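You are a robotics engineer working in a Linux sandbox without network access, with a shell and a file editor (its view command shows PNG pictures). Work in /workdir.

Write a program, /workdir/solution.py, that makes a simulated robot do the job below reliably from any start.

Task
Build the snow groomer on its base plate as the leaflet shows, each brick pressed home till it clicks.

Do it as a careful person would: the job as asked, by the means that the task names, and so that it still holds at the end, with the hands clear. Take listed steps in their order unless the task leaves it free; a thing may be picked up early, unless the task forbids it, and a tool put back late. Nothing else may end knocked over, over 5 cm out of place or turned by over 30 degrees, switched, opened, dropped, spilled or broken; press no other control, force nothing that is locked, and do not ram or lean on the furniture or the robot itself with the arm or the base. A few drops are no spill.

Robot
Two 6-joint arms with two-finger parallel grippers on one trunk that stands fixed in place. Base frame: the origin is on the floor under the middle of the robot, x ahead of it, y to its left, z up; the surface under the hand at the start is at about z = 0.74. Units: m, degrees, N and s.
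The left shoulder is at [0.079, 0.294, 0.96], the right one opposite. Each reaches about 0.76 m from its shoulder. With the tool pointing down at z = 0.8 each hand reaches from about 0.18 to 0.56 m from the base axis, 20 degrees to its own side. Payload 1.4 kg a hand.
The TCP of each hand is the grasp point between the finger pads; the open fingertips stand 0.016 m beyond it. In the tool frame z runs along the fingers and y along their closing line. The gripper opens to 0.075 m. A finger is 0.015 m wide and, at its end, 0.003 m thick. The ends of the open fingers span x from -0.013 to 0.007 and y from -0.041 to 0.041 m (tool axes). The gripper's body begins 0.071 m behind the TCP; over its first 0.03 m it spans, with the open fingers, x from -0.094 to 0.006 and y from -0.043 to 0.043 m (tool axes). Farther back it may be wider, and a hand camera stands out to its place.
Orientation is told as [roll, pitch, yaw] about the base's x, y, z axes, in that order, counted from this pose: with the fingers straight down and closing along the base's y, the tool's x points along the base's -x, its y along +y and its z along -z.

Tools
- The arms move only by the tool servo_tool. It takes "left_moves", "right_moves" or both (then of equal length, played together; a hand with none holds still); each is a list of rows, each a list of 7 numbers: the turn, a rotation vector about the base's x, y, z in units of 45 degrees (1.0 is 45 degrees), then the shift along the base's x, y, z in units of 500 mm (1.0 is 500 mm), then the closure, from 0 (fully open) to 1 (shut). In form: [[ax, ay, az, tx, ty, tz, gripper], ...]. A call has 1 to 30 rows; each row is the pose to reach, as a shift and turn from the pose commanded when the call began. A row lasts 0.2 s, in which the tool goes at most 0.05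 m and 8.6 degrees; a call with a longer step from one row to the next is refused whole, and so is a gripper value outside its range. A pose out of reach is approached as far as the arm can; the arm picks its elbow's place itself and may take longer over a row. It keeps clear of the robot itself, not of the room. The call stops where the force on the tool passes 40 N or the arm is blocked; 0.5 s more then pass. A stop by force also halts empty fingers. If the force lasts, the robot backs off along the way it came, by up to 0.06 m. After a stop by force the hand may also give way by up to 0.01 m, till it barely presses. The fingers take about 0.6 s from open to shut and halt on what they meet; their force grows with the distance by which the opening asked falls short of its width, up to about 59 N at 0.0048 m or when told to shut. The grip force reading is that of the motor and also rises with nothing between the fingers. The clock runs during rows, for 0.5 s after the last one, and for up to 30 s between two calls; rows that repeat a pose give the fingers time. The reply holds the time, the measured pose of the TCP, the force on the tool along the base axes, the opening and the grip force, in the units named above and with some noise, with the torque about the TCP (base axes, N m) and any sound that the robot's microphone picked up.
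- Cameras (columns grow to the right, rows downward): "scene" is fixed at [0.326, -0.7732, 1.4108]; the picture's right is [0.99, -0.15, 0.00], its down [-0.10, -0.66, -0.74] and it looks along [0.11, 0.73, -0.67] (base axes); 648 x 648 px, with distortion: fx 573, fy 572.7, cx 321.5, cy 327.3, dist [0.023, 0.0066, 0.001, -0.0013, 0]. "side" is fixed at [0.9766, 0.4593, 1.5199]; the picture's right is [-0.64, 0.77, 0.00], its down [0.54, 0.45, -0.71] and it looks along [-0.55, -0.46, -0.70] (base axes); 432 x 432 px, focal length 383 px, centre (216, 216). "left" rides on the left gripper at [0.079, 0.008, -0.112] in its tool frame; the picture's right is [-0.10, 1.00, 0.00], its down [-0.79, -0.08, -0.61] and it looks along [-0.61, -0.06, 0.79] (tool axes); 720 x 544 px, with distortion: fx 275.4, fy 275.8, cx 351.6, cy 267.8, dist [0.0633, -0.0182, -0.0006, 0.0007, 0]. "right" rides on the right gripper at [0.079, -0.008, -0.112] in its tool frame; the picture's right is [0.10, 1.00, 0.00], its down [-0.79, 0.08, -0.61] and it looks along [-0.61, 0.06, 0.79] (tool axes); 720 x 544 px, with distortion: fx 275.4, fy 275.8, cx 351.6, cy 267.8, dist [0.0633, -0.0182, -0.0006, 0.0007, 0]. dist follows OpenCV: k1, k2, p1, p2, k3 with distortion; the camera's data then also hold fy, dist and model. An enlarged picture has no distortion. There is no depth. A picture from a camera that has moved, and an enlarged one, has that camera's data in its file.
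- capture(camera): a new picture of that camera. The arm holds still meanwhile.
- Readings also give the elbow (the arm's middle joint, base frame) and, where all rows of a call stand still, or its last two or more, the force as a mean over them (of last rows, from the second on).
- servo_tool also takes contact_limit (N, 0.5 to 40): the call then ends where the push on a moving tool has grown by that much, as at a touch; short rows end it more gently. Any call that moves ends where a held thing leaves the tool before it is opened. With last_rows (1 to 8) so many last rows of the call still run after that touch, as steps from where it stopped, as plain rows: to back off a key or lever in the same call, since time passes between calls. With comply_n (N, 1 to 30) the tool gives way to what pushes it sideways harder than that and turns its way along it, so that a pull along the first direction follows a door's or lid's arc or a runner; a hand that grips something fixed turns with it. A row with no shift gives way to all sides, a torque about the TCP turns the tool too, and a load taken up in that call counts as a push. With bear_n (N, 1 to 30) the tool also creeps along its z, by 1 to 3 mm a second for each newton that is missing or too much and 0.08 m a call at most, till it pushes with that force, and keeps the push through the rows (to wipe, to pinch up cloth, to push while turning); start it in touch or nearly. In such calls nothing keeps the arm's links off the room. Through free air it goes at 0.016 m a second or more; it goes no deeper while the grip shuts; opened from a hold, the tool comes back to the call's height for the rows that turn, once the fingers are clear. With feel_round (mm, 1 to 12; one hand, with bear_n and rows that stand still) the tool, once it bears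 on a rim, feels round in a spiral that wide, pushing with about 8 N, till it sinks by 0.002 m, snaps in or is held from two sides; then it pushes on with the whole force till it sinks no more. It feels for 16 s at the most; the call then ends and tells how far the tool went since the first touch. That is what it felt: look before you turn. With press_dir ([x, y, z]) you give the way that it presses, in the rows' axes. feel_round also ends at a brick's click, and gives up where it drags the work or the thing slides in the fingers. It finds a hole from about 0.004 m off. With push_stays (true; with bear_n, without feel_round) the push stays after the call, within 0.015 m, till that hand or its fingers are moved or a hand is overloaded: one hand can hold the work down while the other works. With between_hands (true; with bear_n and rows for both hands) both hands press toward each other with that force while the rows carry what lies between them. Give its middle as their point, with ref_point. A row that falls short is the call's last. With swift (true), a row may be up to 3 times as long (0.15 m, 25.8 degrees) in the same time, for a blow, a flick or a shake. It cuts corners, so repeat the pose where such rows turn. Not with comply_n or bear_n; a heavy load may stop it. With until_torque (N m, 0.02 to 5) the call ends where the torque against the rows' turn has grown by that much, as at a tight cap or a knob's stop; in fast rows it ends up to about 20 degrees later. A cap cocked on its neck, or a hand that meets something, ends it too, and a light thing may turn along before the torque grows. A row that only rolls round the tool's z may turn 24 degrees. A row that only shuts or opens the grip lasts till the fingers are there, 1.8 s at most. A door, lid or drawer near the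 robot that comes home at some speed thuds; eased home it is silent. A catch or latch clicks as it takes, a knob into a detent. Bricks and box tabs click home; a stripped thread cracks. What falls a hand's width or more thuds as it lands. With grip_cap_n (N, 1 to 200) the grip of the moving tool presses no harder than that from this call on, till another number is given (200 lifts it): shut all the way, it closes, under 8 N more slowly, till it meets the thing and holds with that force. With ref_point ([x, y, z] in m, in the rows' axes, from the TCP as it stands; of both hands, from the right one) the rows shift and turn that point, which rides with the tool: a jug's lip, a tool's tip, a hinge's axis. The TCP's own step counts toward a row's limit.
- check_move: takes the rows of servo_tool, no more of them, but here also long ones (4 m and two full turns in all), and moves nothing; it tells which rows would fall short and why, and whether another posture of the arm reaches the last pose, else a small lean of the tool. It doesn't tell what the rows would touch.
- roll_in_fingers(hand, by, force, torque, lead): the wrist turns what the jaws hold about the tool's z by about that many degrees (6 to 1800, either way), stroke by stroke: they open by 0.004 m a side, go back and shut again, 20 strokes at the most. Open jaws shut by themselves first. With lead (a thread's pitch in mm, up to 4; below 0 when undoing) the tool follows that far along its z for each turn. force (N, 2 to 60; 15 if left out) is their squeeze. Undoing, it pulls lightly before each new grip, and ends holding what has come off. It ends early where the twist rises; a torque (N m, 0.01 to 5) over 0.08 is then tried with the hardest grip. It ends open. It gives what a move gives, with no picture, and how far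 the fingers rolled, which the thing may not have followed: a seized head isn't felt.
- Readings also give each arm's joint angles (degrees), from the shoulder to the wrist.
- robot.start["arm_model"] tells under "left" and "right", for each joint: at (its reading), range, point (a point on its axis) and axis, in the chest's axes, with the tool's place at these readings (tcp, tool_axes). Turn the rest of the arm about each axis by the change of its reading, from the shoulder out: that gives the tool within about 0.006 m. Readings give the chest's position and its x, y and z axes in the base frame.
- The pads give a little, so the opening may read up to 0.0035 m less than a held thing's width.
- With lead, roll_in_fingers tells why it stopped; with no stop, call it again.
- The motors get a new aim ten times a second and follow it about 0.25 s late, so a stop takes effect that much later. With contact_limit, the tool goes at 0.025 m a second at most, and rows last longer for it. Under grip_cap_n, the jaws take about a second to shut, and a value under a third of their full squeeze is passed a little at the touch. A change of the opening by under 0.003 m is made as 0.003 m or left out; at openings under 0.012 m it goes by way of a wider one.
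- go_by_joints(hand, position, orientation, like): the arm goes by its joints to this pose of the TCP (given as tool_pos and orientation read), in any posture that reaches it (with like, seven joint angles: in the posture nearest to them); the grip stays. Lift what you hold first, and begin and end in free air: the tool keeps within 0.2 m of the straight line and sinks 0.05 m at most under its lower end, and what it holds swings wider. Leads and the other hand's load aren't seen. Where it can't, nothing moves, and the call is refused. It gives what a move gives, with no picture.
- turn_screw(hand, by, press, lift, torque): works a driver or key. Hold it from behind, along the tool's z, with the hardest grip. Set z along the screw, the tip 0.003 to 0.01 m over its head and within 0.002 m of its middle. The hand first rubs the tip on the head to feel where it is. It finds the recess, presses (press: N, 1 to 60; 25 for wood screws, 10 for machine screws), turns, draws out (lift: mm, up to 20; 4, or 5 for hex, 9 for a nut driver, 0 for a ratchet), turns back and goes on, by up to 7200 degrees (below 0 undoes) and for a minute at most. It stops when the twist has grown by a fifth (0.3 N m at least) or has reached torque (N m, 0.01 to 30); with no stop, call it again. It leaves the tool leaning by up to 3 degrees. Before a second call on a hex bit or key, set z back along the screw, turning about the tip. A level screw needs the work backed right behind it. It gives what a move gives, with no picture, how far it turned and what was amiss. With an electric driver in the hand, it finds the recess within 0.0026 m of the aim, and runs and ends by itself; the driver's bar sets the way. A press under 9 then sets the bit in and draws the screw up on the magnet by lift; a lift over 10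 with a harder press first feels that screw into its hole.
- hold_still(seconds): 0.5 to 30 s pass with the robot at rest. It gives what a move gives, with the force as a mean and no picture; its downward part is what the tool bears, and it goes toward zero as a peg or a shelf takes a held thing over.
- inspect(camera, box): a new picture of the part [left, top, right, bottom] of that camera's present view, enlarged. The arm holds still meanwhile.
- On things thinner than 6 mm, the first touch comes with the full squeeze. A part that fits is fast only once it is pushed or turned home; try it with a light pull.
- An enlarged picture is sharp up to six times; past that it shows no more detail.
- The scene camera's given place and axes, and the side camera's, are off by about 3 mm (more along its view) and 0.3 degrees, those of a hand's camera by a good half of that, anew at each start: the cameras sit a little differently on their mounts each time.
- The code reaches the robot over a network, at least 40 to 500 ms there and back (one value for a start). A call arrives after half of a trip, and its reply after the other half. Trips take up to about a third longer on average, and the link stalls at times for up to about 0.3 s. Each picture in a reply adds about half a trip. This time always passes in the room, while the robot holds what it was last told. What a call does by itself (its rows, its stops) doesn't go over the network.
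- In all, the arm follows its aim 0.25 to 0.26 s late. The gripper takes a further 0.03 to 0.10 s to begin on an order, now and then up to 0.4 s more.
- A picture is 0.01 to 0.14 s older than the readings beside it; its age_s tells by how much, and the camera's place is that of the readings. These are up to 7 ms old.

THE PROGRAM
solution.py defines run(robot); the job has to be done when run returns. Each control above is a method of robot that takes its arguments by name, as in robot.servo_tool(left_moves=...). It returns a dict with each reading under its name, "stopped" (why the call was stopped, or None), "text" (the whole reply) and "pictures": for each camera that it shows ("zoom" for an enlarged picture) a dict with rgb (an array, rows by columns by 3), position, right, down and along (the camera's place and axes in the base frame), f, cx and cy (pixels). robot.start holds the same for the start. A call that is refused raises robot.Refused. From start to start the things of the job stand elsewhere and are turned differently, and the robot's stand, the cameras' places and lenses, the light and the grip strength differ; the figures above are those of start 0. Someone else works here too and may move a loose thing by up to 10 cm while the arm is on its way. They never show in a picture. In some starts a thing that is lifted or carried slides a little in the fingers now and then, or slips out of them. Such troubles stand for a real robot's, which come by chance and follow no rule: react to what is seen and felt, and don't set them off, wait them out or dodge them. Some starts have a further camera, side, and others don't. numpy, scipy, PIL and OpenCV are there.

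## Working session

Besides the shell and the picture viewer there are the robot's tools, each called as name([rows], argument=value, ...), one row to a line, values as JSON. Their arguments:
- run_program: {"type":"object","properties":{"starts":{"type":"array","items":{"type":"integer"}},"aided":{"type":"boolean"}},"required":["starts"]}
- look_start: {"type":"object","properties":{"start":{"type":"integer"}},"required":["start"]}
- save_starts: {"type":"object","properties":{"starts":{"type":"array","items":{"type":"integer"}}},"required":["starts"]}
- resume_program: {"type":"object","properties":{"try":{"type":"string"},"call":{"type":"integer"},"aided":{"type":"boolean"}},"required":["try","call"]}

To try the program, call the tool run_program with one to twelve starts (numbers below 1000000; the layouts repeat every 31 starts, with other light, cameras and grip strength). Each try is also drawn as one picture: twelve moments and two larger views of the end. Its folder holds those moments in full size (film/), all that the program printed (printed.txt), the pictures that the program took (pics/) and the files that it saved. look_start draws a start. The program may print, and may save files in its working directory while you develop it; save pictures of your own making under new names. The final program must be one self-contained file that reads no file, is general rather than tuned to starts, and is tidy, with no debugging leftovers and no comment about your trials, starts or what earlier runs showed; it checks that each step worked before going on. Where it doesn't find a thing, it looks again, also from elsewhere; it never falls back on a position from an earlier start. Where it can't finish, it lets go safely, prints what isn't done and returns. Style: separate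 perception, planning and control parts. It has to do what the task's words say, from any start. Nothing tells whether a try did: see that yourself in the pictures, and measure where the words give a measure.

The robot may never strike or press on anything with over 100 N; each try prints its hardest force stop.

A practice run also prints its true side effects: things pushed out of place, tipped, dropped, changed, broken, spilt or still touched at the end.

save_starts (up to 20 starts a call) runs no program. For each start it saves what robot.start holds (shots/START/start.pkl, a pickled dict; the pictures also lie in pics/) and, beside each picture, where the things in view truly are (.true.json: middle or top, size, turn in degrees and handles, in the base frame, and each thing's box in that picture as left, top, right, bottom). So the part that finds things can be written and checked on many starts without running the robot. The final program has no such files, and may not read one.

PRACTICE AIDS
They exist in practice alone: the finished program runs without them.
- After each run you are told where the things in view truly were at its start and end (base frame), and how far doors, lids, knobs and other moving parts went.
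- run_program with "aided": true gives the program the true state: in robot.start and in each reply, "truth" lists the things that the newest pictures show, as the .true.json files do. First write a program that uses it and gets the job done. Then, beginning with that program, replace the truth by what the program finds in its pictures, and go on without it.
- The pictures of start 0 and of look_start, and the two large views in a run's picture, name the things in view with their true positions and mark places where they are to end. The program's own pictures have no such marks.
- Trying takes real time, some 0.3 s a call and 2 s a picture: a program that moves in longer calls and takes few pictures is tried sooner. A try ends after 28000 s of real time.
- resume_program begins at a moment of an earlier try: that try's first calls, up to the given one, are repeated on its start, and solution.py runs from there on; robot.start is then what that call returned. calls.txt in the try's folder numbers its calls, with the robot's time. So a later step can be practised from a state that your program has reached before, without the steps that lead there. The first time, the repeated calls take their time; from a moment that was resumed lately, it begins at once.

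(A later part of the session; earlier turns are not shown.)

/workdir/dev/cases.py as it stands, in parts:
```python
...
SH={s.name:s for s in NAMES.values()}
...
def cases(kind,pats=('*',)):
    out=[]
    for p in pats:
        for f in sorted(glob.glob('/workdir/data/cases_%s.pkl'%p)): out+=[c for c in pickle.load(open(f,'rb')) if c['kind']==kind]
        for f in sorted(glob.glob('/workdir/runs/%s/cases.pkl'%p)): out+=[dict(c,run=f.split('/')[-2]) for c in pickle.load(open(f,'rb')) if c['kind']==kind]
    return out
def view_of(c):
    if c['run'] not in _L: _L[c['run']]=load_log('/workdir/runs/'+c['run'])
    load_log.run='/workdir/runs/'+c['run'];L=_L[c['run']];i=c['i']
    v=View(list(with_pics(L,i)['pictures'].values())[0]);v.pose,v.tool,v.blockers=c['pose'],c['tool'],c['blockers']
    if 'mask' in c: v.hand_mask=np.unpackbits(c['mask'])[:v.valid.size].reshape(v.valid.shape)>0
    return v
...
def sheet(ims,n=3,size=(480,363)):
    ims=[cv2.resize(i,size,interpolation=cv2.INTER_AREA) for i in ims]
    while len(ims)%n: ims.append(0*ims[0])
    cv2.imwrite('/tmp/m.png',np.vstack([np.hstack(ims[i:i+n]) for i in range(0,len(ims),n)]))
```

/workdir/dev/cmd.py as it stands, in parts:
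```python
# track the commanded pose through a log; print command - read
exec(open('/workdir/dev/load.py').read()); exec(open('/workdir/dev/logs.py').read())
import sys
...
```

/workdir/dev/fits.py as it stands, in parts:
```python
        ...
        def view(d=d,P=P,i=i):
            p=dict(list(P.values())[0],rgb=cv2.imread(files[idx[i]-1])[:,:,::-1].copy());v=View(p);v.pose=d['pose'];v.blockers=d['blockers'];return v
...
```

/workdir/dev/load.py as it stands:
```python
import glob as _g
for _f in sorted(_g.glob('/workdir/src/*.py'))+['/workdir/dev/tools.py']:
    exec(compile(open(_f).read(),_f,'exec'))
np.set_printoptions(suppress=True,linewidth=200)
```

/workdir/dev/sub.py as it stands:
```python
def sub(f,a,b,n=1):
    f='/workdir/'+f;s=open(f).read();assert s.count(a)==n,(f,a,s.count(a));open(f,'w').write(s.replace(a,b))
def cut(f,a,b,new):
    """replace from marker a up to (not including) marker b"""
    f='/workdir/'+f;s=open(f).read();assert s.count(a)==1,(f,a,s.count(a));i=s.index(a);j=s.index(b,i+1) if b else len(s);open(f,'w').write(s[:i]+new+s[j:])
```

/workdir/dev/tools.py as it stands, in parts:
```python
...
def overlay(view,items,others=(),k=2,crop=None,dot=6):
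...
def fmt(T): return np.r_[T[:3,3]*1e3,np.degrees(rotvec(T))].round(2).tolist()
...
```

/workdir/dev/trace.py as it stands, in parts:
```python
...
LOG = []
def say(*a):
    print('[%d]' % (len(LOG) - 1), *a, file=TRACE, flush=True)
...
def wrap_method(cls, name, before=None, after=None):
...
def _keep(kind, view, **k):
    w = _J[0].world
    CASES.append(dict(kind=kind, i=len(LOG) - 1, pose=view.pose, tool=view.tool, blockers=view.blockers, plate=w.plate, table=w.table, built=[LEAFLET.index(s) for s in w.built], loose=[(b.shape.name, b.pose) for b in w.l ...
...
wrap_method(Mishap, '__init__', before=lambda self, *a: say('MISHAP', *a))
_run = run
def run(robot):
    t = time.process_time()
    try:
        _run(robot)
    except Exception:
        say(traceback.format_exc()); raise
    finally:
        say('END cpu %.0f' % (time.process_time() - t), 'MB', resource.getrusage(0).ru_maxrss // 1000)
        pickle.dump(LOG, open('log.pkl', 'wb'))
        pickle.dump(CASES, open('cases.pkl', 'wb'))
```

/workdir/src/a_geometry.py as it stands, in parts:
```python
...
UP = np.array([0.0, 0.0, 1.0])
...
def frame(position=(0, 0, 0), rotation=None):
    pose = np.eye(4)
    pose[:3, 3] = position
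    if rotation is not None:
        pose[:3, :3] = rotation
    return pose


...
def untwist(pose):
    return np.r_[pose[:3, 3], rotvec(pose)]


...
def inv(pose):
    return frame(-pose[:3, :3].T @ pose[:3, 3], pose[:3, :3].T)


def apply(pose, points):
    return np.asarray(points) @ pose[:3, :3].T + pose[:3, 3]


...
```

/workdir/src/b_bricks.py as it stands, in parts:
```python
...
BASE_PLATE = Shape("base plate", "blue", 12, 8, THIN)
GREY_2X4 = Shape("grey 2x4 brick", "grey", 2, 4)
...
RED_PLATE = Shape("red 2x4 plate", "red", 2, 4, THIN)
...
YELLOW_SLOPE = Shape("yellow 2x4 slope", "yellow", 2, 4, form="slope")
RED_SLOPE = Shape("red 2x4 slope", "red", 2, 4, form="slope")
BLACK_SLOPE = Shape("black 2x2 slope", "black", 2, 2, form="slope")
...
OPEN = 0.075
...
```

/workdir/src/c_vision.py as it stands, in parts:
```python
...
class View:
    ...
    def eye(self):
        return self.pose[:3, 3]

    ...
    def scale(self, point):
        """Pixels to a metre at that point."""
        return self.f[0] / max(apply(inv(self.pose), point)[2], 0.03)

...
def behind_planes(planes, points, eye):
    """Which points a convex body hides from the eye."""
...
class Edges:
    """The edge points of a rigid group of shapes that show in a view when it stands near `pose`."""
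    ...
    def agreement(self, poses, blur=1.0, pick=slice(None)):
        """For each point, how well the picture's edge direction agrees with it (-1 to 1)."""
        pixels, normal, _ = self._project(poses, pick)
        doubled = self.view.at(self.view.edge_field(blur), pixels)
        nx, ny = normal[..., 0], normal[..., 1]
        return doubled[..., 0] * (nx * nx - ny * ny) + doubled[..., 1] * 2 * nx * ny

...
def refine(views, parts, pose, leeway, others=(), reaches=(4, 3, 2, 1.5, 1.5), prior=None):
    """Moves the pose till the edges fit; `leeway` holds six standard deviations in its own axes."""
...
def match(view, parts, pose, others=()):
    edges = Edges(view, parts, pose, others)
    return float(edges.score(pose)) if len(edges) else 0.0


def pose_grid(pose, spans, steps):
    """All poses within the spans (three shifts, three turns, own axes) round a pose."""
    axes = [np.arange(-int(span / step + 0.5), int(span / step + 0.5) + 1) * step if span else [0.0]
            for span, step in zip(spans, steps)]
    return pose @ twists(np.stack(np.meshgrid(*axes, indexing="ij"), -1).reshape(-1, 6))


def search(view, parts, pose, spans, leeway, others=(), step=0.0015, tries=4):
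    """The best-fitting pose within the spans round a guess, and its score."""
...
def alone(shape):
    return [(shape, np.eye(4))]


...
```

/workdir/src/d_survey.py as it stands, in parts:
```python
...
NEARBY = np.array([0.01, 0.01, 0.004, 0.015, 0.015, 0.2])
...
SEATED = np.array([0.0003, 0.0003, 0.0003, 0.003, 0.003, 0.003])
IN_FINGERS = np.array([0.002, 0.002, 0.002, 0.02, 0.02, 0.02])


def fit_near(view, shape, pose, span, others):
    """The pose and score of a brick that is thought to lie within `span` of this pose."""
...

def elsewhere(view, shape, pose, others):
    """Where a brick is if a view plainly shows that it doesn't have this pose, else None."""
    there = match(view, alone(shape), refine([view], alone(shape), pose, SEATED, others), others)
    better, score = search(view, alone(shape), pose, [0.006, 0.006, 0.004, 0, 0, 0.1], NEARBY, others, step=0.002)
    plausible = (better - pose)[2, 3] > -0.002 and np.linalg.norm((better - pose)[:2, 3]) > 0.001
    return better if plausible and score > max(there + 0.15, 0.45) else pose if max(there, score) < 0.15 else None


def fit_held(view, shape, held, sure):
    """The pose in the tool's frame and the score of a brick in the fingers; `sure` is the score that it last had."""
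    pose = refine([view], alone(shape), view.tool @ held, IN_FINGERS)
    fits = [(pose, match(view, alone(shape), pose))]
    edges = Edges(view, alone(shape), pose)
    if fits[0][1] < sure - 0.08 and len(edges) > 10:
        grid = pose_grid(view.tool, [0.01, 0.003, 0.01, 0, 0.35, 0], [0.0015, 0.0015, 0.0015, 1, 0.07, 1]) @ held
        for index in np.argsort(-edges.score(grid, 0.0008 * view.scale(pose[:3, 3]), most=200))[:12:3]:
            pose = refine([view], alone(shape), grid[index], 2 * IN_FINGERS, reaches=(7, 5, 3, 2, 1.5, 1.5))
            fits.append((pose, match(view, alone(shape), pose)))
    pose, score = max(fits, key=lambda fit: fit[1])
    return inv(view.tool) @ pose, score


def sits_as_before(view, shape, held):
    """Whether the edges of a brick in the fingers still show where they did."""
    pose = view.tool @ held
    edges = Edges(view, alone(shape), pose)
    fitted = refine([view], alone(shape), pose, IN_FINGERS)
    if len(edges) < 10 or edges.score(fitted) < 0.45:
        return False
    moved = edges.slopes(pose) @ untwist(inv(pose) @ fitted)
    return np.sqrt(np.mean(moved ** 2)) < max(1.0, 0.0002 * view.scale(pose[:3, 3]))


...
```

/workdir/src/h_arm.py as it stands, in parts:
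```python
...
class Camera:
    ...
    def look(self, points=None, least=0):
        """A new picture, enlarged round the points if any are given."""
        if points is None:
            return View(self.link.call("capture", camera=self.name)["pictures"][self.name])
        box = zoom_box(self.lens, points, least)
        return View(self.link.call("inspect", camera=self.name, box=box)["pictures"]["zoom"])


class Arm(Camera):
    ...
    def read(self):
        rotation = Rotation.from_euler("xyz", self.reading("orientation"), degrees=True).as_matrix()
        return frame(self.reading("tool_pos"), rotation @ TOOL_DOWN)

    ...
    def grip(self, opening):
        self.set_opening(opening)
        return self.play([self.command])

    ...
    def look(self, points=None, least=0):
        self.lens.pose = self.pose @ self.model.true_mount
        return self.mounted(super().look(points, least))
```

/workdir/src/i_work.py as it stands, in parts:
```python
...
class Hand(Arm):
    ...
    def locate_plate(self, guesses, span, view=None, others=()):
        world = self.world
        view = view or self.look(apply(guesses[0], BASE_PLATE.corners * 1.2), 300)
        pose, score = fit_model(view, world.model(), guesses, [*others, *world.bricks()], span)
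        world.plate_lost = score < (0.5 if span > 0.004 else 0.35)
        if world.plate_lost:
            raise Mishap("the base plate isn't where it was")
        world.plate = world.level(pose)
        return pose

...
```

View /tmp/m.png

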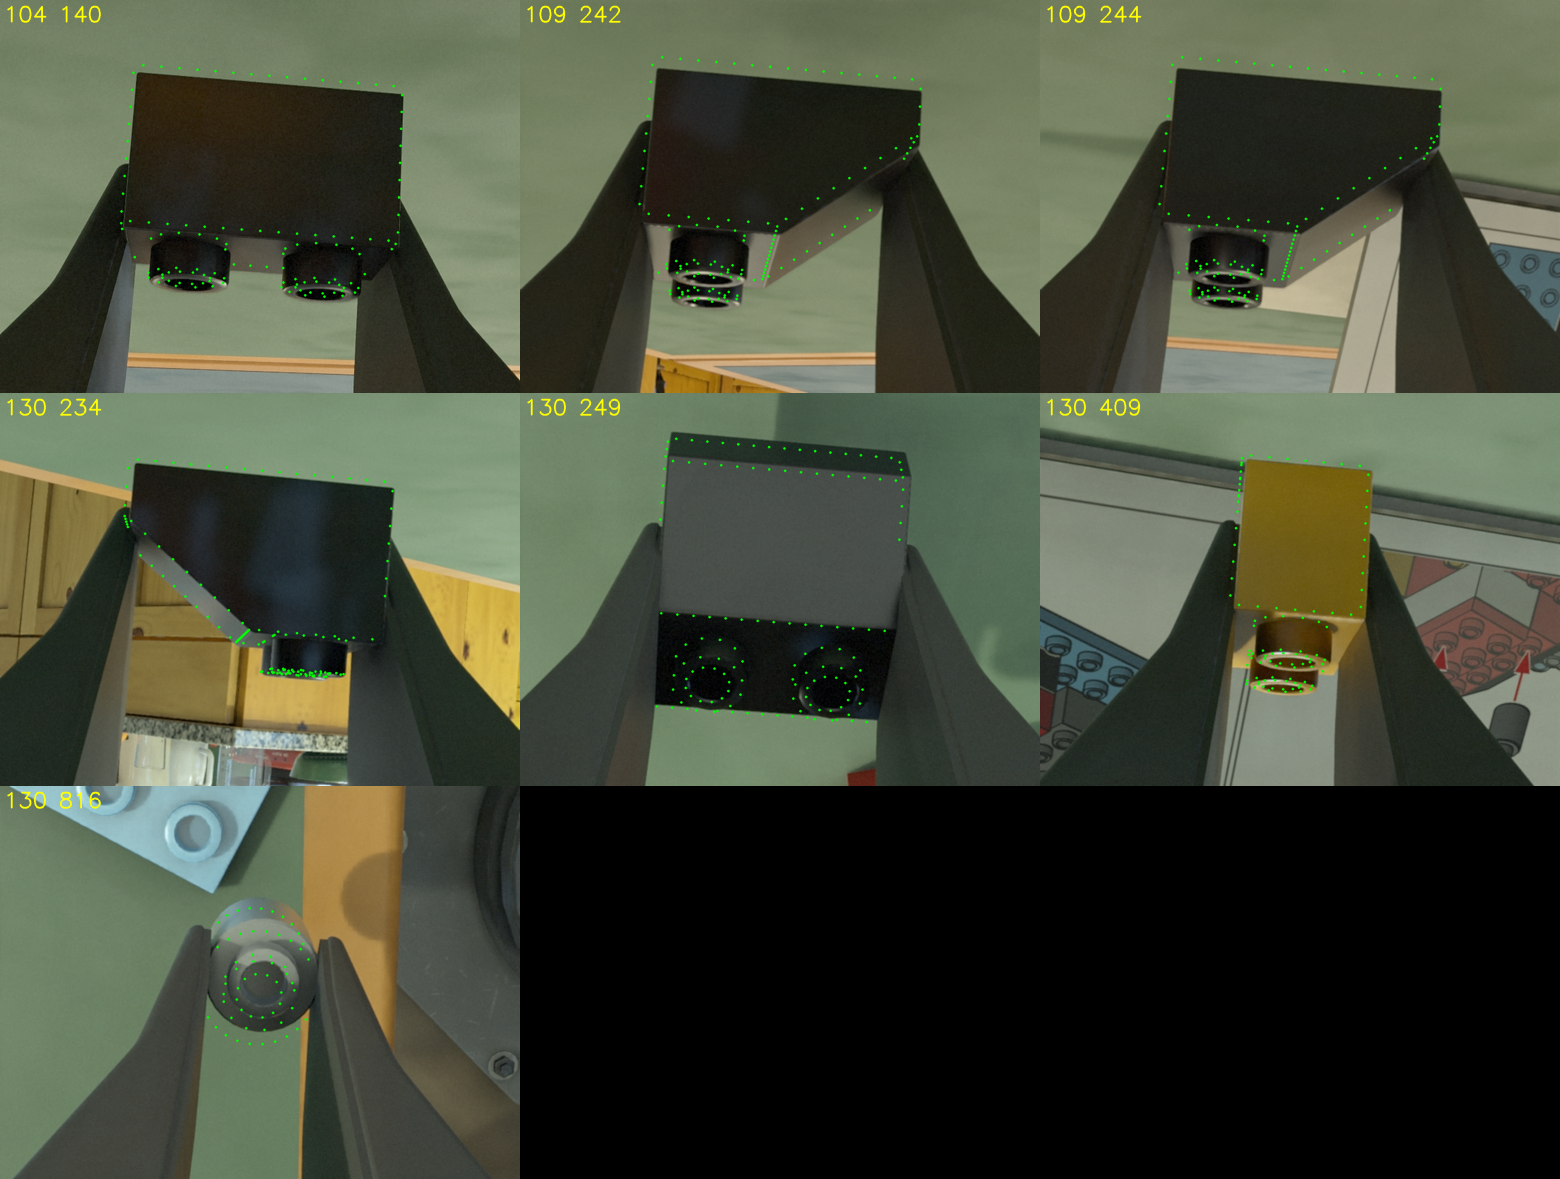

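```bash
cd /workdir; cat > /tmp/e3.py <<'E'
exec(open('/workdir/dev/sub.py').read())
cut('src/d_survey.py','def fit_held(','def sits_as_before','''def fit_held(view, shape, held, sure):
    """The pose in the tool's frame and the score of a brick in the fingers; `sure` is the score that it last had.

    It is sought close by first. Between the pads it can only slide, and swing about their closing line."""
    middle = view.tool @ frame(apply(held, UP * shape.height / 2))
    parts = [(shape, inv(middle) @ view.tool @ held)]
    edges, fits = Edges(view, parts, middle), [(0, 0, middle)]
    for spans, step in (([0.003, 0.001, 0.003, 0, 0, 0], 0.0004), ([0.01, 0.001, 0.01, 0, 0.35, 0], 0.001)):
        if len(edges) < 10 or max(fit[1] for fit in fits) > min(sure - 0.08, 0.62):
            break
        grid = pose_grid(middle, spans, [step] * 3 + [step / 0.02] * 3)
        for index in np.argsort(-edges.score(grid, 0.5 * step * view.scale(middle[:3, 3]), most=200))[:12:3]:
            pose = refine([view], parts, grid[index], BETWEEN_PADS, reaches=(6, 4, 3, 2))
            for pose in (pose, refine([view], parts, pose, IN_FINGERS, reaches=(3, 2, 1.5, 1.5))):
                score, moved = match(view, parts, pose), untwist(inv(middle) @ pose)
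                fits.append((score - 0.03 * np.linalg.norm(moved / SLIDING), score, pose))
    _, score, pose = max(fits, key=lambda fit: fit[0])
    return inv(view.tool) @ pose @ parts[0][1], score


''')
sub('src/d_survey.py','''IN_FINGERS = np.array([0.002, 0.002, 0.002, 0.02, 0.02, 0.02])
''','''IN_FINGERS = np.array([0.002, 0.002, 0.002, 0.02, 0.02, 0.02])
BETWEEN_PADS = np.array([0.002, 0.002, 0.002, 0.0005, 0.002, 0.0005])
SLIDING = np.array([0.003, 0.001, 0.003, 0.02, 0.06, 0.02])       # how far a brick may well be off in the fingers
''')
E
python /tmp/e3.py; cat > /tmp/h3.py <<'E'
exec(open('/workdir/dev/load.py').read());exec(open('/workdir/dev/cases.py').read())
import time
ims=[];D=[];t=0
for c in cases('held'):
    v=view_of(c);s=SH[c['shape']];t0=time.process_time()
    h,sc=fit_held(v,s,c['held'],c['sure']);t+=time.process_time()-t0
    mid=frame(apply(c['held'],UP*s.height/2));d=inv(mid)@h@inv(c['held'])@mid;o=inv(mid)@c['fit']@inv(c['held'])@mid
    diff=np.linalg.norm(apply(h,s.corners)-apply(c['fit'],s.corners),axis=1).max()*1e3;D.append((sc-c['score'],diff))
    if diff>.35 or sc<c['score']-.03:
        print(c['run'][-3:],c['i'],s,'%.2f -> %.2f'%(c['score'],sc),'diff %.1f'%diff,np.round(fmt(o),1),np.round(fmt(d),1))
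        im=overlay(v,[(alone(s),v.tool@h)],dot=20);cv2.putText(im,c['run'][-3:]+' %d'%c['i'],(10,60),0,2,(0,255,255),3);ims.append(im)
D=np.array(D);print(len(D),'mean gain',D[:,0].mean(),'median diff',np.median(D[:,1]),'t',t/len(D))
sheet(ims[:12],4,(440,332))
E
OMP_NUM_THREADS=1 python /tmp/h3.py;  cat /tmp/c1.txt /tmp/c2.txt | grep -v "^the\|^not\|^some"
```

```text
104 140 black 2x2 slope 0.41 -> 0.72 diff 11.4 [-8.6  0.9 -2.3  2.6  9.4  1.7] [-1.   0.3  0.   0.  -0.  -0. ]
109 197 black 2x2 slope 0.72 -> 0.75 diff 0.5 [ 0.   0.1 -0.3 -0.6 -0.6 -0.3] [ 0.1 -0.  -0.2 -0.   0.   0. ]
109 242 black 2x2 slope 0.34 -> 0.74 diff 12.6 [-5.1  3.2 -9.1 -1.   7.9 -0.4] [-1.3  0.4 -0.2  0.   0.1 -0. ]
109 244 black 2x2 slope 0.47 -> 0.73 diff 10.5 [-4.1  2.8 -7.2  0.   8.4 -0.3] [-1.4  0.5 -0.1  0.   0.1 -0. ]
128 226 black 2x2 slope 0.80 -> 0.81 diff 0.5 [-0.  -0.   0.2  0.4  0.5  0.2] [ 0.   0.  -0.1  0.   0.  -0. ]
128 371 yellow 1x2 brick 0.70 -> 0.78 diff 1.4 [-0.5  0.6 -0.9 -0.5 -0.5 -0.1] [-0.8  0.5  0.2 -0.   0.1  0. ]
128 373 yellow 1x2 brick 0.75 -> 0.79 diff 2.0 [ 0.1 -0.2 -0.2  0.5  0.2 -0.1] [-0.7  0.1  1.4 -0.4 -0.6 -0. ]
128 390 yellow 1x2 brick 0.82 -> 0.82 diff 0.4 [-0.2  0.   0.7  0.5  0.3  0.2] [-0.1  0.2  0.6  0.   0.1 -0. ]
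128 710 grey round brick 0.65 -> 0.64 diff 0.4 [-0.1  0.5 -0.4 -0.4 -0.7  0. ] [-0.3  0.5 -0.1 -0.4 -0.5  0. ]
130 249 black 2x2 slope 0.62 -> 0.63 diff 0.6 [ 1.9  0.5 -1.9  0.3  1.6  0. ] [ 1.9  0.5 -1.8  0.  -0.  -0. ]
130 409 yellow 1x2 brick 0.48 -> 0.78 diff 10.2 [-3.4  1.   7.1  0.9  7.5  0.9] [-0.3  0.6 -0.3 -0.  -0.   0. ]
130 411 yellow 1x2 brick 0.51 -> 0.61 diff 6.4 [-1.8 -0.2 -2.7 -0.5  4.8 -1.7] [ 2.8 -0.4 -3.5 -1.5 -0.2 -0.4]
130 417 yellow 1x2 brick 0.46 -> 0.50 diff 3.6 [ 0.4 -0.  -0.5  0.1  0.2 -0. ] [-1.8  0.   2.4  0.   0.1 -0.2]
130 770 red 2x4 slope 0.78 -> 0.78 diff 1.5 [-2.   0.2  1.6  1.6  0.3  1.3] [-2.   0.5  1.6 -0.  -0.   0. ]
130 816 grey round brick 0.56 -> 0.74 diff 6.2 [-2.3  1.   4.  -1.2 -9.6  0.4] [ 1.1  0.6  1.5 -0.4  0.1 -0.2]
130 887 grey round brick 0.60 -> 0.56 diff 0.7 [-0.2  0.   0.1 -0.7 -0.2 -0.8] [-0.6 -0.2  0.5 -0.3 -0.4 -0.1]
131 149 yellow 2x4 slope 0.71 -> 0.70 diff 0.8 [-1.3  0.6  0.5  0.3 -1.4  0.2] [-1.   0.6 -0.1  0.3 -1.   0.2]
131 203 black 2x2 slope 0.63 -> 0.64 diff 0.4 [ 0.2  0.5 -0.8 -0.4  0.7 -0.4] [ 0.1  0.5 -0.7 -0.   0.   0. ]
131 764 yellow 1x2 brick 0.62 -> 0.80 diff 2.8 [ 0.3  1.6  0.3 -3.4  0.1 -2.1] [ 0.8  0.6 -0.5 -0.  -0.2  0.1]
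131 768 yellow 1x2 brick 0.64 -> 0.69 diff 0.8 [ 0.5 -0.3 -0.8  0.5  0.1  0.4] [ 0.8 -0.5 -1.3  0.8 -0.2  0.7]
131 821 yellow 1x2 brick 0.58 -> 0.78 diff 4.2 [-2.3  1.7  1.9 -2.7  0.6 -2.2] [-1.   0.5 -0.4  0.4  0.2 -0.4]
131 825 yellow 1x2 brick 0.59 -> 0.68 diff 1.4 [ 0.6 -0.1 -1.1 -0.6 -0.3 -0.1] [ 1.2 -0.5 -2.1  0.2 -0.5 -0.3]
120 mean gain 0.019772082815887732 median diff 0.08660340104287294 t 0.10779492864166666
027_start130 37
025_start109 ended 260 
025_start109 14
025_start104 ended 160 
025_start104 8
027_start131 ended 840 
027_start131 28
027_start128 36
```

```bash
cd /workdir; python - <<'E'
exec(open('/workdir/dev/sub.py').read())
sub('src/d_survey.py','> min(sure - 0.08, 0.62):','> sure - 0.05:')
E
OMP_NUM_THREADS=1 python /tmp/h3.py | awk '$0 ~ /diff [1-9]/ || /mean/'; cat > /tmp/s1.py <<'E'
exec(open('/workdir/dev/load.py').read());exec(open('/workdir/dev/cases.py').read())
ims=[]
for c in cases('seat'):
    v=view_of(c);s=SH[c['shape']];oth=[(SH[n],p) for n,p in c['others']]
    print(c['run'][-3:],c['i'],s,c['fit'] is not None and fmt(inv(c['at'])@c['fit']))
    im=overlay(v,[(alone(s),c['at'])],oth,dot=10,crop=(800,600));cv2.putText(im,c['run'][-3:]+' %d'%c['i'],(10,60),0,2,(0,255,255),3);ims.append(im)
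sheet(ims[:12],4,(440,332))
E
OMP_NUM_THREADS=1 python /tmp/s1.py; cat /tmp/c2.txt
```

```text
104 140 black 2x2 slope 0.41 -> 0.72 diff 11.4 [-8.6  0.9 -2.3  2.6  9.4  1.7] [-1.   0.3  0.   0.  -0.  -0. ]
109 242 black 2x2 slope 0.34 -> 0.74 diff 12.6 [-5.1  3.2 -9.1 -1.   7.9 -0.4] [-1.3  0.4 -0.2  0.   0.1 -0. ]
109 244 black 2x2 slope 0.47 -> 0.73 diff 10.5 [-4.1  2.8 -7.2  0.   8.4 -0.3] [-1.4  0.5 -0.1  0.   0.1 -0. ]
128 371 yellow 1x2 brick 0.70 -> 0.78 diff 1.4 [-0.5  0.6 -0.9 -0.5 -0.5 -0.1] [-0.8  0.5  0.2 -0.   0.1  0. ]
128 373 yellow 1x2 brick 0.75 -> 0.79 diff 2.0 [ 0.1 -0.2 -0.2  0.5  0.2 -0.1] [-0.7  0.1  1.4 -0.4 -0.6 -0. ]
130 409 yellow 1x2 brick 0.48 -> 0.78 diff 8.6 [-3.4  1.   7.1  0.9  7.5  0.9] [-1.4  0.7  1.1 -0.  -0.   0. ]
130 411 yellow 1x2 brick 0.51 -> 0.61 diff 6.4 [-1.8 -0.2 -2.7 -0.5  4.8 -1.7] [ 2.8 -0.4 -3.5 -1.5 -0.2 -0.4]
130 417 yellow 1x2 brick 0.46 -> 0.50 diff 3.6 [ 0.4 -0.  -0.5  0.1  0.2 -0. ] [-1.8  0.   2.4  0.   0.1 -0.2]
130 770 red 2x4 slope 0.78 -> 0.78 diff 1.4 [-2.   0.2  1.6  1.6  0.3  1.3] [-2.   0.5  1.6  0.1 -0.2  0.2]
130 816 grey round brick 0.56 -> 0.74 diff 6.2 [-2.3  1.   4.  -1.2 -9.6  0.4] [ 1.1  0.6  1.5 -0.4  0.1 -0.2]
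131 764 yellow 1x2 brick 0.62 -> 0.80 diff 2.8 [ 0.3  1.6  0.3 -3.4  0.1 -2.1] [ 0.8  0.6 -0.5 -0.  -0.2  0.1]
131 821 yellow 1x2 brick 0.58 -> 0.79 diff 3.9 [-2.3  1.7  1.9 -2.7  0.6 -2.2] [-1.   0.6 -0.4  0.1  0.2 -0.7]
131 825 yellow 1x2 brick 0.59 -> 0.68 diff 1.4 [ 0.6 -0.1 -1.1 -0.6 -0.3 -0.1] [ 1.2 -0.5 -2.1  0.2 -0.5 -0.3]
120 mean gain 0.0202653852856521 median diff 0.09056690168002887 t 0.3780741099666668
128 683 red 2x4 slope False
128 784 grey round brick False
130 975 grey round brick False
not done: 2 of the bricks on the plate didn't click
027_start128 36
```

View /tmp/m.png

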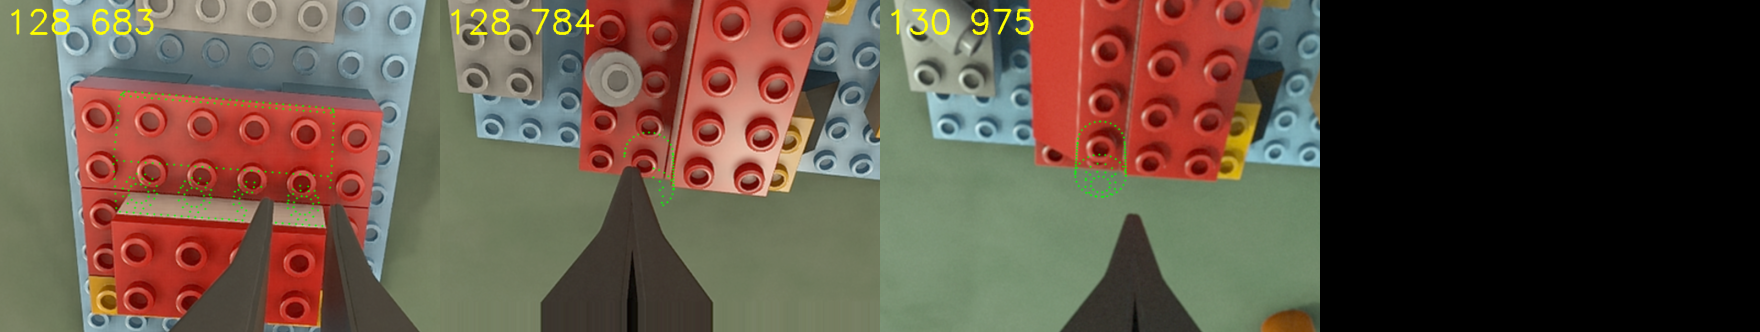

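```bash
cd /workdir; python - <<'E'
exec(open('/workdir/dev/sub.py').read())
cut('src/d_survey.py','def elsewhere(','def fit_held','''def shows_through(view, shape, pose, others):
    """How well the edges show that a brick with this pose would hide."""
    edges = Edges(view, others, np.eye(4))
    behind = behind_planes(shape.planes, apply(inv(pose), edges.points), apply(inv(pose), view.eye))
    return edges.agreement(np.eye(4), 1.5)[behind].sum() / max(behind.sum(), 12)


def elsewhere(view, shape, pose, others):
    """Where a brick is if a view plainly shows that it doesn't have this pose; if it is gone, this pose; else None."""
    there = match(view, alone(shape), refine([view], alone(shape), pose, SEATED, others), others)
    better, score = search(view, alone(shape), pose, [0.006, 0.006, 0.004, 0, 0, 0.1], NEARBY, others, step=0.002)
    if shows_through(view, shape, pose, others) > max(there, 0.3):
        return pose
    plausible = (better - pose)[2, 3] > -0.002 and np.linalg.norm((better - pose)[:2, 3]) > 0.001
    return better if plausible and score > max(there + 0.15, 0.45) else None


''')
E
cat > /tmp/s2.py <<'E'
exec(open('/workdir/dev/load.py').read());exec(open('/workdir/dev/cases.py').read())
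for c in cases('seat'):
    v=view_of(c);s=SH[c['shape']];oth=[(SH[n],p) for n,p in c['others']]
    def one(s,at,oth,tag):
        there=match(v,alone(s),refine([v],alone(s),at,SEATED,oth),oth)
        print(c['run'][-3:],c['i'],tag,s,'n',len(Edges(v,alone(s),at,oth)),'there %.2f through %.2f'%(there,shows_through(v,s,at,oth)))
    one(s,c['at'],oth,'ASKED')
    for k in range(1,len(c['built'])):
        if oth[k][0] in (GREY_2X4,YELLOW_SLOPE,RED_PLATE,BLACK_SLOPE,RED_SLOPE): one(*oth[k],oth[:k]+oth[k+1:],'   ')
E
OMP_NUM_THREADS=1 python /tmp/s2.py;  cat /tmp/c2.txt
```

```text
124 703 ASKED white 2x4 brick n 256 there 0.16 through 0.69
124 703     grey 2x4 brick n 413 there 0.65 through 0.07
124 703     yellow 2x4 slope n 316 there 0.74 through 0.04
124 703     black 2x2 slope n 67 there 0.38 through 0.10
124 703     black 2x2 slope n 56 there 0.40 through -0.03
124 1024 ASKED red 2x4 plate n 254 there 0.01 through 0.02
124 1024     grey 2x4 brick n 413 there 0.64 through 0.07
124 1024     yellow 2x4 slope n 316 there 0.74 through 0.04
124 1024     black 2x2 slope n 68 there 0.37 through 0.07
124 1024     black 2x2 slope n 56 there 0.42 through -0.03
128 683 ASKED red 2x4 slope n 264 there 0.11 through 0.76
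128 683     grey 2x4 brick n 348 there 0.81 through 0.49
128 683     yellow 2x4 slope n 88 there 0.78 through 0.30
128 683     black 2x2 slope n 0 there 0.00 through 0.00
128 683     black 2x2 slope n 0 there 0.00 through 0.00
128 683     red 2x4 plate n 246 there 0.81 through 0.19
128 784 ASKED grey round brick n 46 there 0.14 through 0.43
128 784     grey 2x4 brick n 413 there 0.71 through -0.07
128 784     yellow 2x4 slope n 316 there 0.80 through -0.05
128 784     black 2x2 slope n 38 there 0.38 through 0.00
128 784     black 2x2 slope n 62 there 0.42 through 0.50
128 784     red 2x4 plate n 394 there 0.81 through 0.33
128 784     red 2x4 slope n 261 there 0.22 through 0.67
130 975 ASKED grey round brick n 98 there 0.13 through 0.46
130 975     grey 2x4 brick n 412 there 0.58 through 0.04
130 975     yellow 2x4 slope n 316 there 0.78 through -0.06
130 975     black 2x2 slope n 40 there 0.37 through -0.00
130 975     black 2x2 slope n 62 there 0.34 through 0.39
130 975     red 2x4 plate n 395 there 0.73 through 0.14
130 975     red 2x4 slope n 276 there 0.73 through 0.20
not done: 2 of the bricks on the plate didn't click
027_start128 36
the red 2x4 slope touches something on its way in
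the red 2x4 slope isn't where it was
the red 2x4 slope touches something on its way in
the base plate isn't where it was
the red 2x4 slope touches something on its way in
the base plate isn't where it was
the red 2x4 slope touches something on its way in
027_start124 ended 1500 
027_start124 39
```

```bash
cd /workdir; python - <<'E'
exec(open('/workdir/dev/sub.py').read())
sub('src/d_survey.py','''    if shows_through(view, shape, pose, others) > max(there, 0.3):
''','''    if shows_through(view, shape, pose, others) > max(there + 0.2, 0.3) or max(there, score) < 0.15:
''')
sub('src/i_work.py','''        world = self.world
        view = self.look(apply(world.plate, BASE_PLATE.corners * 1.2), 300)
        plate =''','''        world = self.world
        self.grip(OPEN)
        view = self.look(apply(world.plate, BASE_PLATE.corners * 1.2), 300)
        plate =''')
sub('dev/trace.py','''_run = run
''','''wrap_method(None, 'fit_held', after=lambda r, view, shape, held, sure: _keep('held', view, shape=shape.name, held=held, sure=sure, fit=r[0], score=r[1]))
wrap_method(None, 'elsewhere', after=lambda r, view, shape, pose, others: _keep('seat', view, shape=shape.name, at=pose, others=[(s.name, p) for s, p in others], fit=r, mask=np.packbits(view.hand_mask)))
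wrap_method(None, 'find_strays', after=lambda r, view, shape, last, world: _keep('stray', view, shape=shape.name, at=last, mask=np.packbits(view.hand_mask)))
class _Abort(BaseException): pass
def _watch(r, self, name, **a):
    if len(LOG) > 1500: raise _Abort
wrap_method(Link, 'call', after=_watch)
_run = run
''')
sub('dev/trace.py','''    except Exception:
        say(''','''    except _Abort:
        say('ABORTED')
    except Exception:
        say(''')
E
sed -n '/^class Insertion/,$p' src/i_work.py; cat dev/build.sh
```

```text
class Insertion:
    """Brings the brick in a hand over its place, lines it up by sight and presses it onto the studs."""

    HOVER = STUD_HEIGHT + 0.003
    NEAR, WIDE = 0.003, 0.009       # how far from where it is thought to be the plate is looked for
    STROKE = 0.0022
    LANDINGS, RUBS, LOOKS = 3, 8, 8

    def __init__(self, hand, seat, place):
        self.hand, self.world, self.seat, self.place = hand, hand.world, seat, place
        self.load, self.plate = hand.load, hand.world.plate
        self.rest = self.plate @ place      # the place as it showed while nothing touched the model
        self.touching, self.home_before = False, hand.link.bricks_home

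    @property
    def clicked(self):
        return self.hand.link.bricks_home > self.home_before

    @property
    def brick(self):
        return self.hand.pose @ self.load.held

    @property
    def target(self):
        """The place as it is with the plate flat on the mat, though the brick may be rocking or lifting that."""
        return slid(self.rest, self.plate @ self.place)

    def tool_for(self, shift):
        """The tool's pose with the brick shifted so from its place, in the plate's axes."""
        return self.plate @ shifted(self.place, shift) @ inv(self.load.held)

    def measure(self, span=NEAR):
        """Looks at brick and plate in one picture; returns the brick's pose from its place."""
        reach, rim = (0.045, BASE_PLATE.half) if span == self.NEAR else (0.2, BASE_PLATE.half + 0.02)
        around = (self.place[:2, 3] + box_points((-reach, -reach), (reach, reach))).clip(-rim, rim)
        view = self.hand.look_at_load(apply(self.plate, np.c_[around, [THIN] * len(around)]))
        if not self.load.seen:
            raise Mishap(f"the {self.seat.shape} doesn't show in the {self.hand} as it should")
        brick, guesses = view.tool @ self.load.held, [self.plate]
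        if self.touching:       # the arm bends under a push, and the plate may have gone along with the brick
            bent = (inv(self.plate @ self.place) @ brick)[2, 3] - STUD_HEIGHT
            guesses += [raised(self.plate, bent)] * bool(abs(bent) > 0.0015) + [raised(brick, -0.002) @ inv(self.place)]
        self.plate = self.hand.locate_plate(guesses, span, view, [(self.seat.shape, brick)])
        if not self.touching:
            self.rest = self.plate @ self.place
        return inv(self.plate @ self.place) @ brick

    def measure_in_touch(self):
        try:
            return self.measure()
        except Mishap:
            return self.measure(self.WIDE)

    def offset(self, error):
        """How far sideways this pose takes the brick's worst socket from its stud."""
        sockets = self.seat.shape.studs * [1, 1, 0]
        return np.linalg.norm((apply(error, sockets) - sockets)[:, :2], axis=1).max()

    def seems_caught(self, error):
        """Whether the studs' rims seem to have found the sockets, which lets the brick sink a little."""
        return error[2, 3] < 0.0038 and self.offset(error) < 0.001 or error[2, 3] < 0.0044 and self.offset(error) < 0.00045

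    def on_studs(self, error):
        return error[2, 3] < 0.0025 and self.offset(error) < 0.001 or error[2, 3] < 0.0034 and self.offset(error) < 0.0006

    def finger_room(self, opening):
        return spare_room(built_before(self.seat), self.place @ inv(self.load.held), self.load.grasp, opening).min()

    def way_in(self):
        """The shift at which the brick is over its neighbours and clear of their walls."""
        blocks, foot = built_before(self.seat), apply(raised(self.place, self.HOVER), footing(self.seat.shape))
        asides = sorted(box_points((-0.003, -0.003), (0.003, 0.003), 0.0029), key=np.linalg.norm)
        aside = max(asides, key=lambda a: min(blocks.room(foot + np.r_[a, 0]).min().round(4), 0.0028))
        return np.r_[aside, self.HOVER + max(blocks.lift(foot, 0.012), 0)]

    def approach(self):
        hand, shift = self.hand, self.way_in()
        hand.go(self.tool_for(shift + UP * 0.013))
        self.measure(self.WIDE)
        if self.finger_room(self.load.grasp.release) < -0.0015:
            raise Mishap(f"the {self.seat.shape} sits in the fingers so that they would meet the model")
        for _ in range(3):
            if shift[2] > self.HOVER + 0.004:
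                hand.checked(hand.move(self.tool_for(shift + UP * 0.004), row_shift=0.006))
                self.measure()
            if not hand.lower(self.tool_for(np.r_[shift[:2], self.HOVER]), 0.0045):
                return
            hand.rise(0.014)
            self.measure(self.WIDE)
        hand.rise(0.03)
        raise Mishap(f"the {self.seat.shape} touches something on its way in")

    def axes(self):
        """The ways out from the arm's base and across the arm, in the axes of the brick's place."""
        out = unit(np.r_[self.brick[:2, 3] - self.hand.model.base, 0] @ self.target[:3, :3] * [1, 1, 0])
        return out, np.cross(UP, out)

    def amiss(self):
        """How far the brick is off across the arm, and the turn that it needs if that is worth stirring the wrist."""
        error = inv(self.target) @ self.brick
        turned = rotvec(error)
        tilted, swung = tilt_of(error) > np.radians(1.0), self.offset(upright(0, 0, 0, turned[2])) > 0.0003
        return error[:3, 3] @ self.axes()[1], -turned * [0.85 * tilted, 0.85 * tilted, swung]

    def guide(self, ways, by, row_shift):
        """Turns the brick by so much and steers it through ways, each (out of its place, further across, height).

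        The hand hunts in and out round its command, and a touch holds it up, so it is the command that is placed."""
        hand, target, (out, across) = self.hand, self.target, self.axes()
        aimed = inv(target) @ hand.aimed @ self.load.held
        goals = [target @ frame(out * far + across * (aimed[:3, 3] @ across + aside) + UP * height, turn(by) @ aimed[:3, :3])
                 @ inv(self.load.held) for far, aside, height in ways]
        hand.checked(hand.steer(*goals, row_shift=row_shift))

    def line_up(self):
        """Lines the brick up just over its studs. A small step wouldn't get through the play of the joints."""
        hand = self.hand
        for look in range(1, self.LOOKS + 1):
            self.measure()
            if hand.model.margin(self.tool_for(0)) < 0:
                raise OutOfReach(f"the {hand} doesn't reach the place of the {self.seat.shape}")
            hand.command = between(hand.command, hand.read, 1 / look)
            miss, by = self.amiss()
            if look > 1 and abs(miss) < 0.0006 and not by.any():
                return
            step = -np.sign(miss) * max(0.85 * abs(miss), 0.0006) * (abs(miss) > 0.0004)
            if look < self.LOOKS:
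                self.guide([(0, step, self.HOVER)], by, 0.004)

    def rub(self, depth, beyond):
        """Rubs the brick in and out on the studs' tops while it goes across to its place, and `beyond` if it is off."""
        miss, by = self.amiss()
        sweep = -np.sign(miss) * (abs(miss) + beyond) * (abs(miss) + beyond > 0.0007)
        strokes = (1, -1, 1, -1) if sweep else (1, -1)
        height = STUD_HEIGHT - depth
        ways = [(self.STROKE * stroke, sweep * (k + 1) / len(strokes), height) for k, stroke in enumerate(strokes)]
        self.touching = True
        self.guide([(0, 0, height), *ways, (0.0004, sweep, height)], by, 0.0012)

    def push(self, forces):
        for force in forces:
            if not self.clicked:
                self.hand.checked(self.hand.press(force, self.brick[:3, 3]))

    def press_in(self):
        """Presses the brick down where it is; tells whether it went onto its studs."""
        self.push(FIRM)
        if self.clicked or self.on_studs(self.measure_in_touch()):
            self.push(HARD)
            return True
        self.hand.ease(self.brick[:3, 3])
        self.measure_in_touch()
        return False

    def seek(self):
        """Rubs till the brick catches, and presses it in; tells whether that worked.

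        Only under a very light touch does the brick slide on the studs instead of dragging the plate along."""
        depth = 0.0018
        for count in range(self.RUBS):
            self.rub(depth, 0.0004 + 0.0002 * min(count, 4))
            error = self.measure_in_touch()
            if error[2, 3] > STUD_HEIGHT + 0.0003:
                depth = min(depth + 0.0009, 0.0045)
            elif self.hand.force[2] > 2.5 or count % 2:
                depth -= 0.0007
            if (self.seems_caught(error) or count % 4 == 3 and self.offset(error) < 0.001) and self.press_in():
                return True
        return False

    def comes_off(self):
        """Lifts the brick a little; tells whether it came off the model. If not, it has lifted that too."""
        self.hand.rise(0.007)
        self.measure(self.WIDE)
        error = self.measure()
        self.touching = error[2, 3] < 0.0038 and self.offset(error) < 0.002
        return not self.touching

    def press_back(self, forces):
        """Presses down a brick that may be holding the model up."""
        self.guide([(0, 0, 0.002)], np.zeros(3), 0.003)
        self.push(forces)

    def engage(self):
        """Gets the brick's sockets onto the studs and pushes it down; tells whether that worked."""
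        for _ in range(self.LANDINGS):
            self.line_up()
            if self.seek():
                return True
            if not self.comes_off():
                self.press_back(FIRM + HARD)
                return True
        return False

    def run(self):
        hand, grasp = self.hand, self.load.grasp
        self.approach()
        try:
            engaged, sure = self.engage(), True
        except Mishap:
            if not (hand.load and self.touching):
                raise
            engaged, sure = True, False     # it may hold on the studs, and lifting it would lift the plate
            self.press_back(FIRM)
        if not engaged:
            hand.rise(0.04)
            raise Mishap(f"the {self.seat.shape} doesn't go onto its studs")
        hand.ease(self.brick[:3, 3])
        self.world.plate = self.world.level(self.brick @ inv(self.place))
        hand.let_go(grasp.opening if self.finger_room(grasp.opening) > 0 else grasp.release)
        self.world.built.append(self.seat)
        if sure or self.clicked:
            hand.locate_plate([self.world.plate], 0.009)
        else:
            hand.check_seat(self.seat)
#!/bin/bash
# usage: build.sh [extra files...]   (src + extras -> solution.py)
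cd /workdir; cat src/*.py "$@" > solution.py; python3 -m py_compile solution.py
```

```bash
cd /workdir; cat /tmp/c1.txt | tail -3; pkill -f "collect2.py 027_start125"; pgrep -af collect2; dev/build.sh dev/trace.py; mkdir -p bak/030; cp src/*.py bak/030/
```

```text
the black 2x2 slope isn't where it was
027_start131 ended 840 
027_start131 28
```

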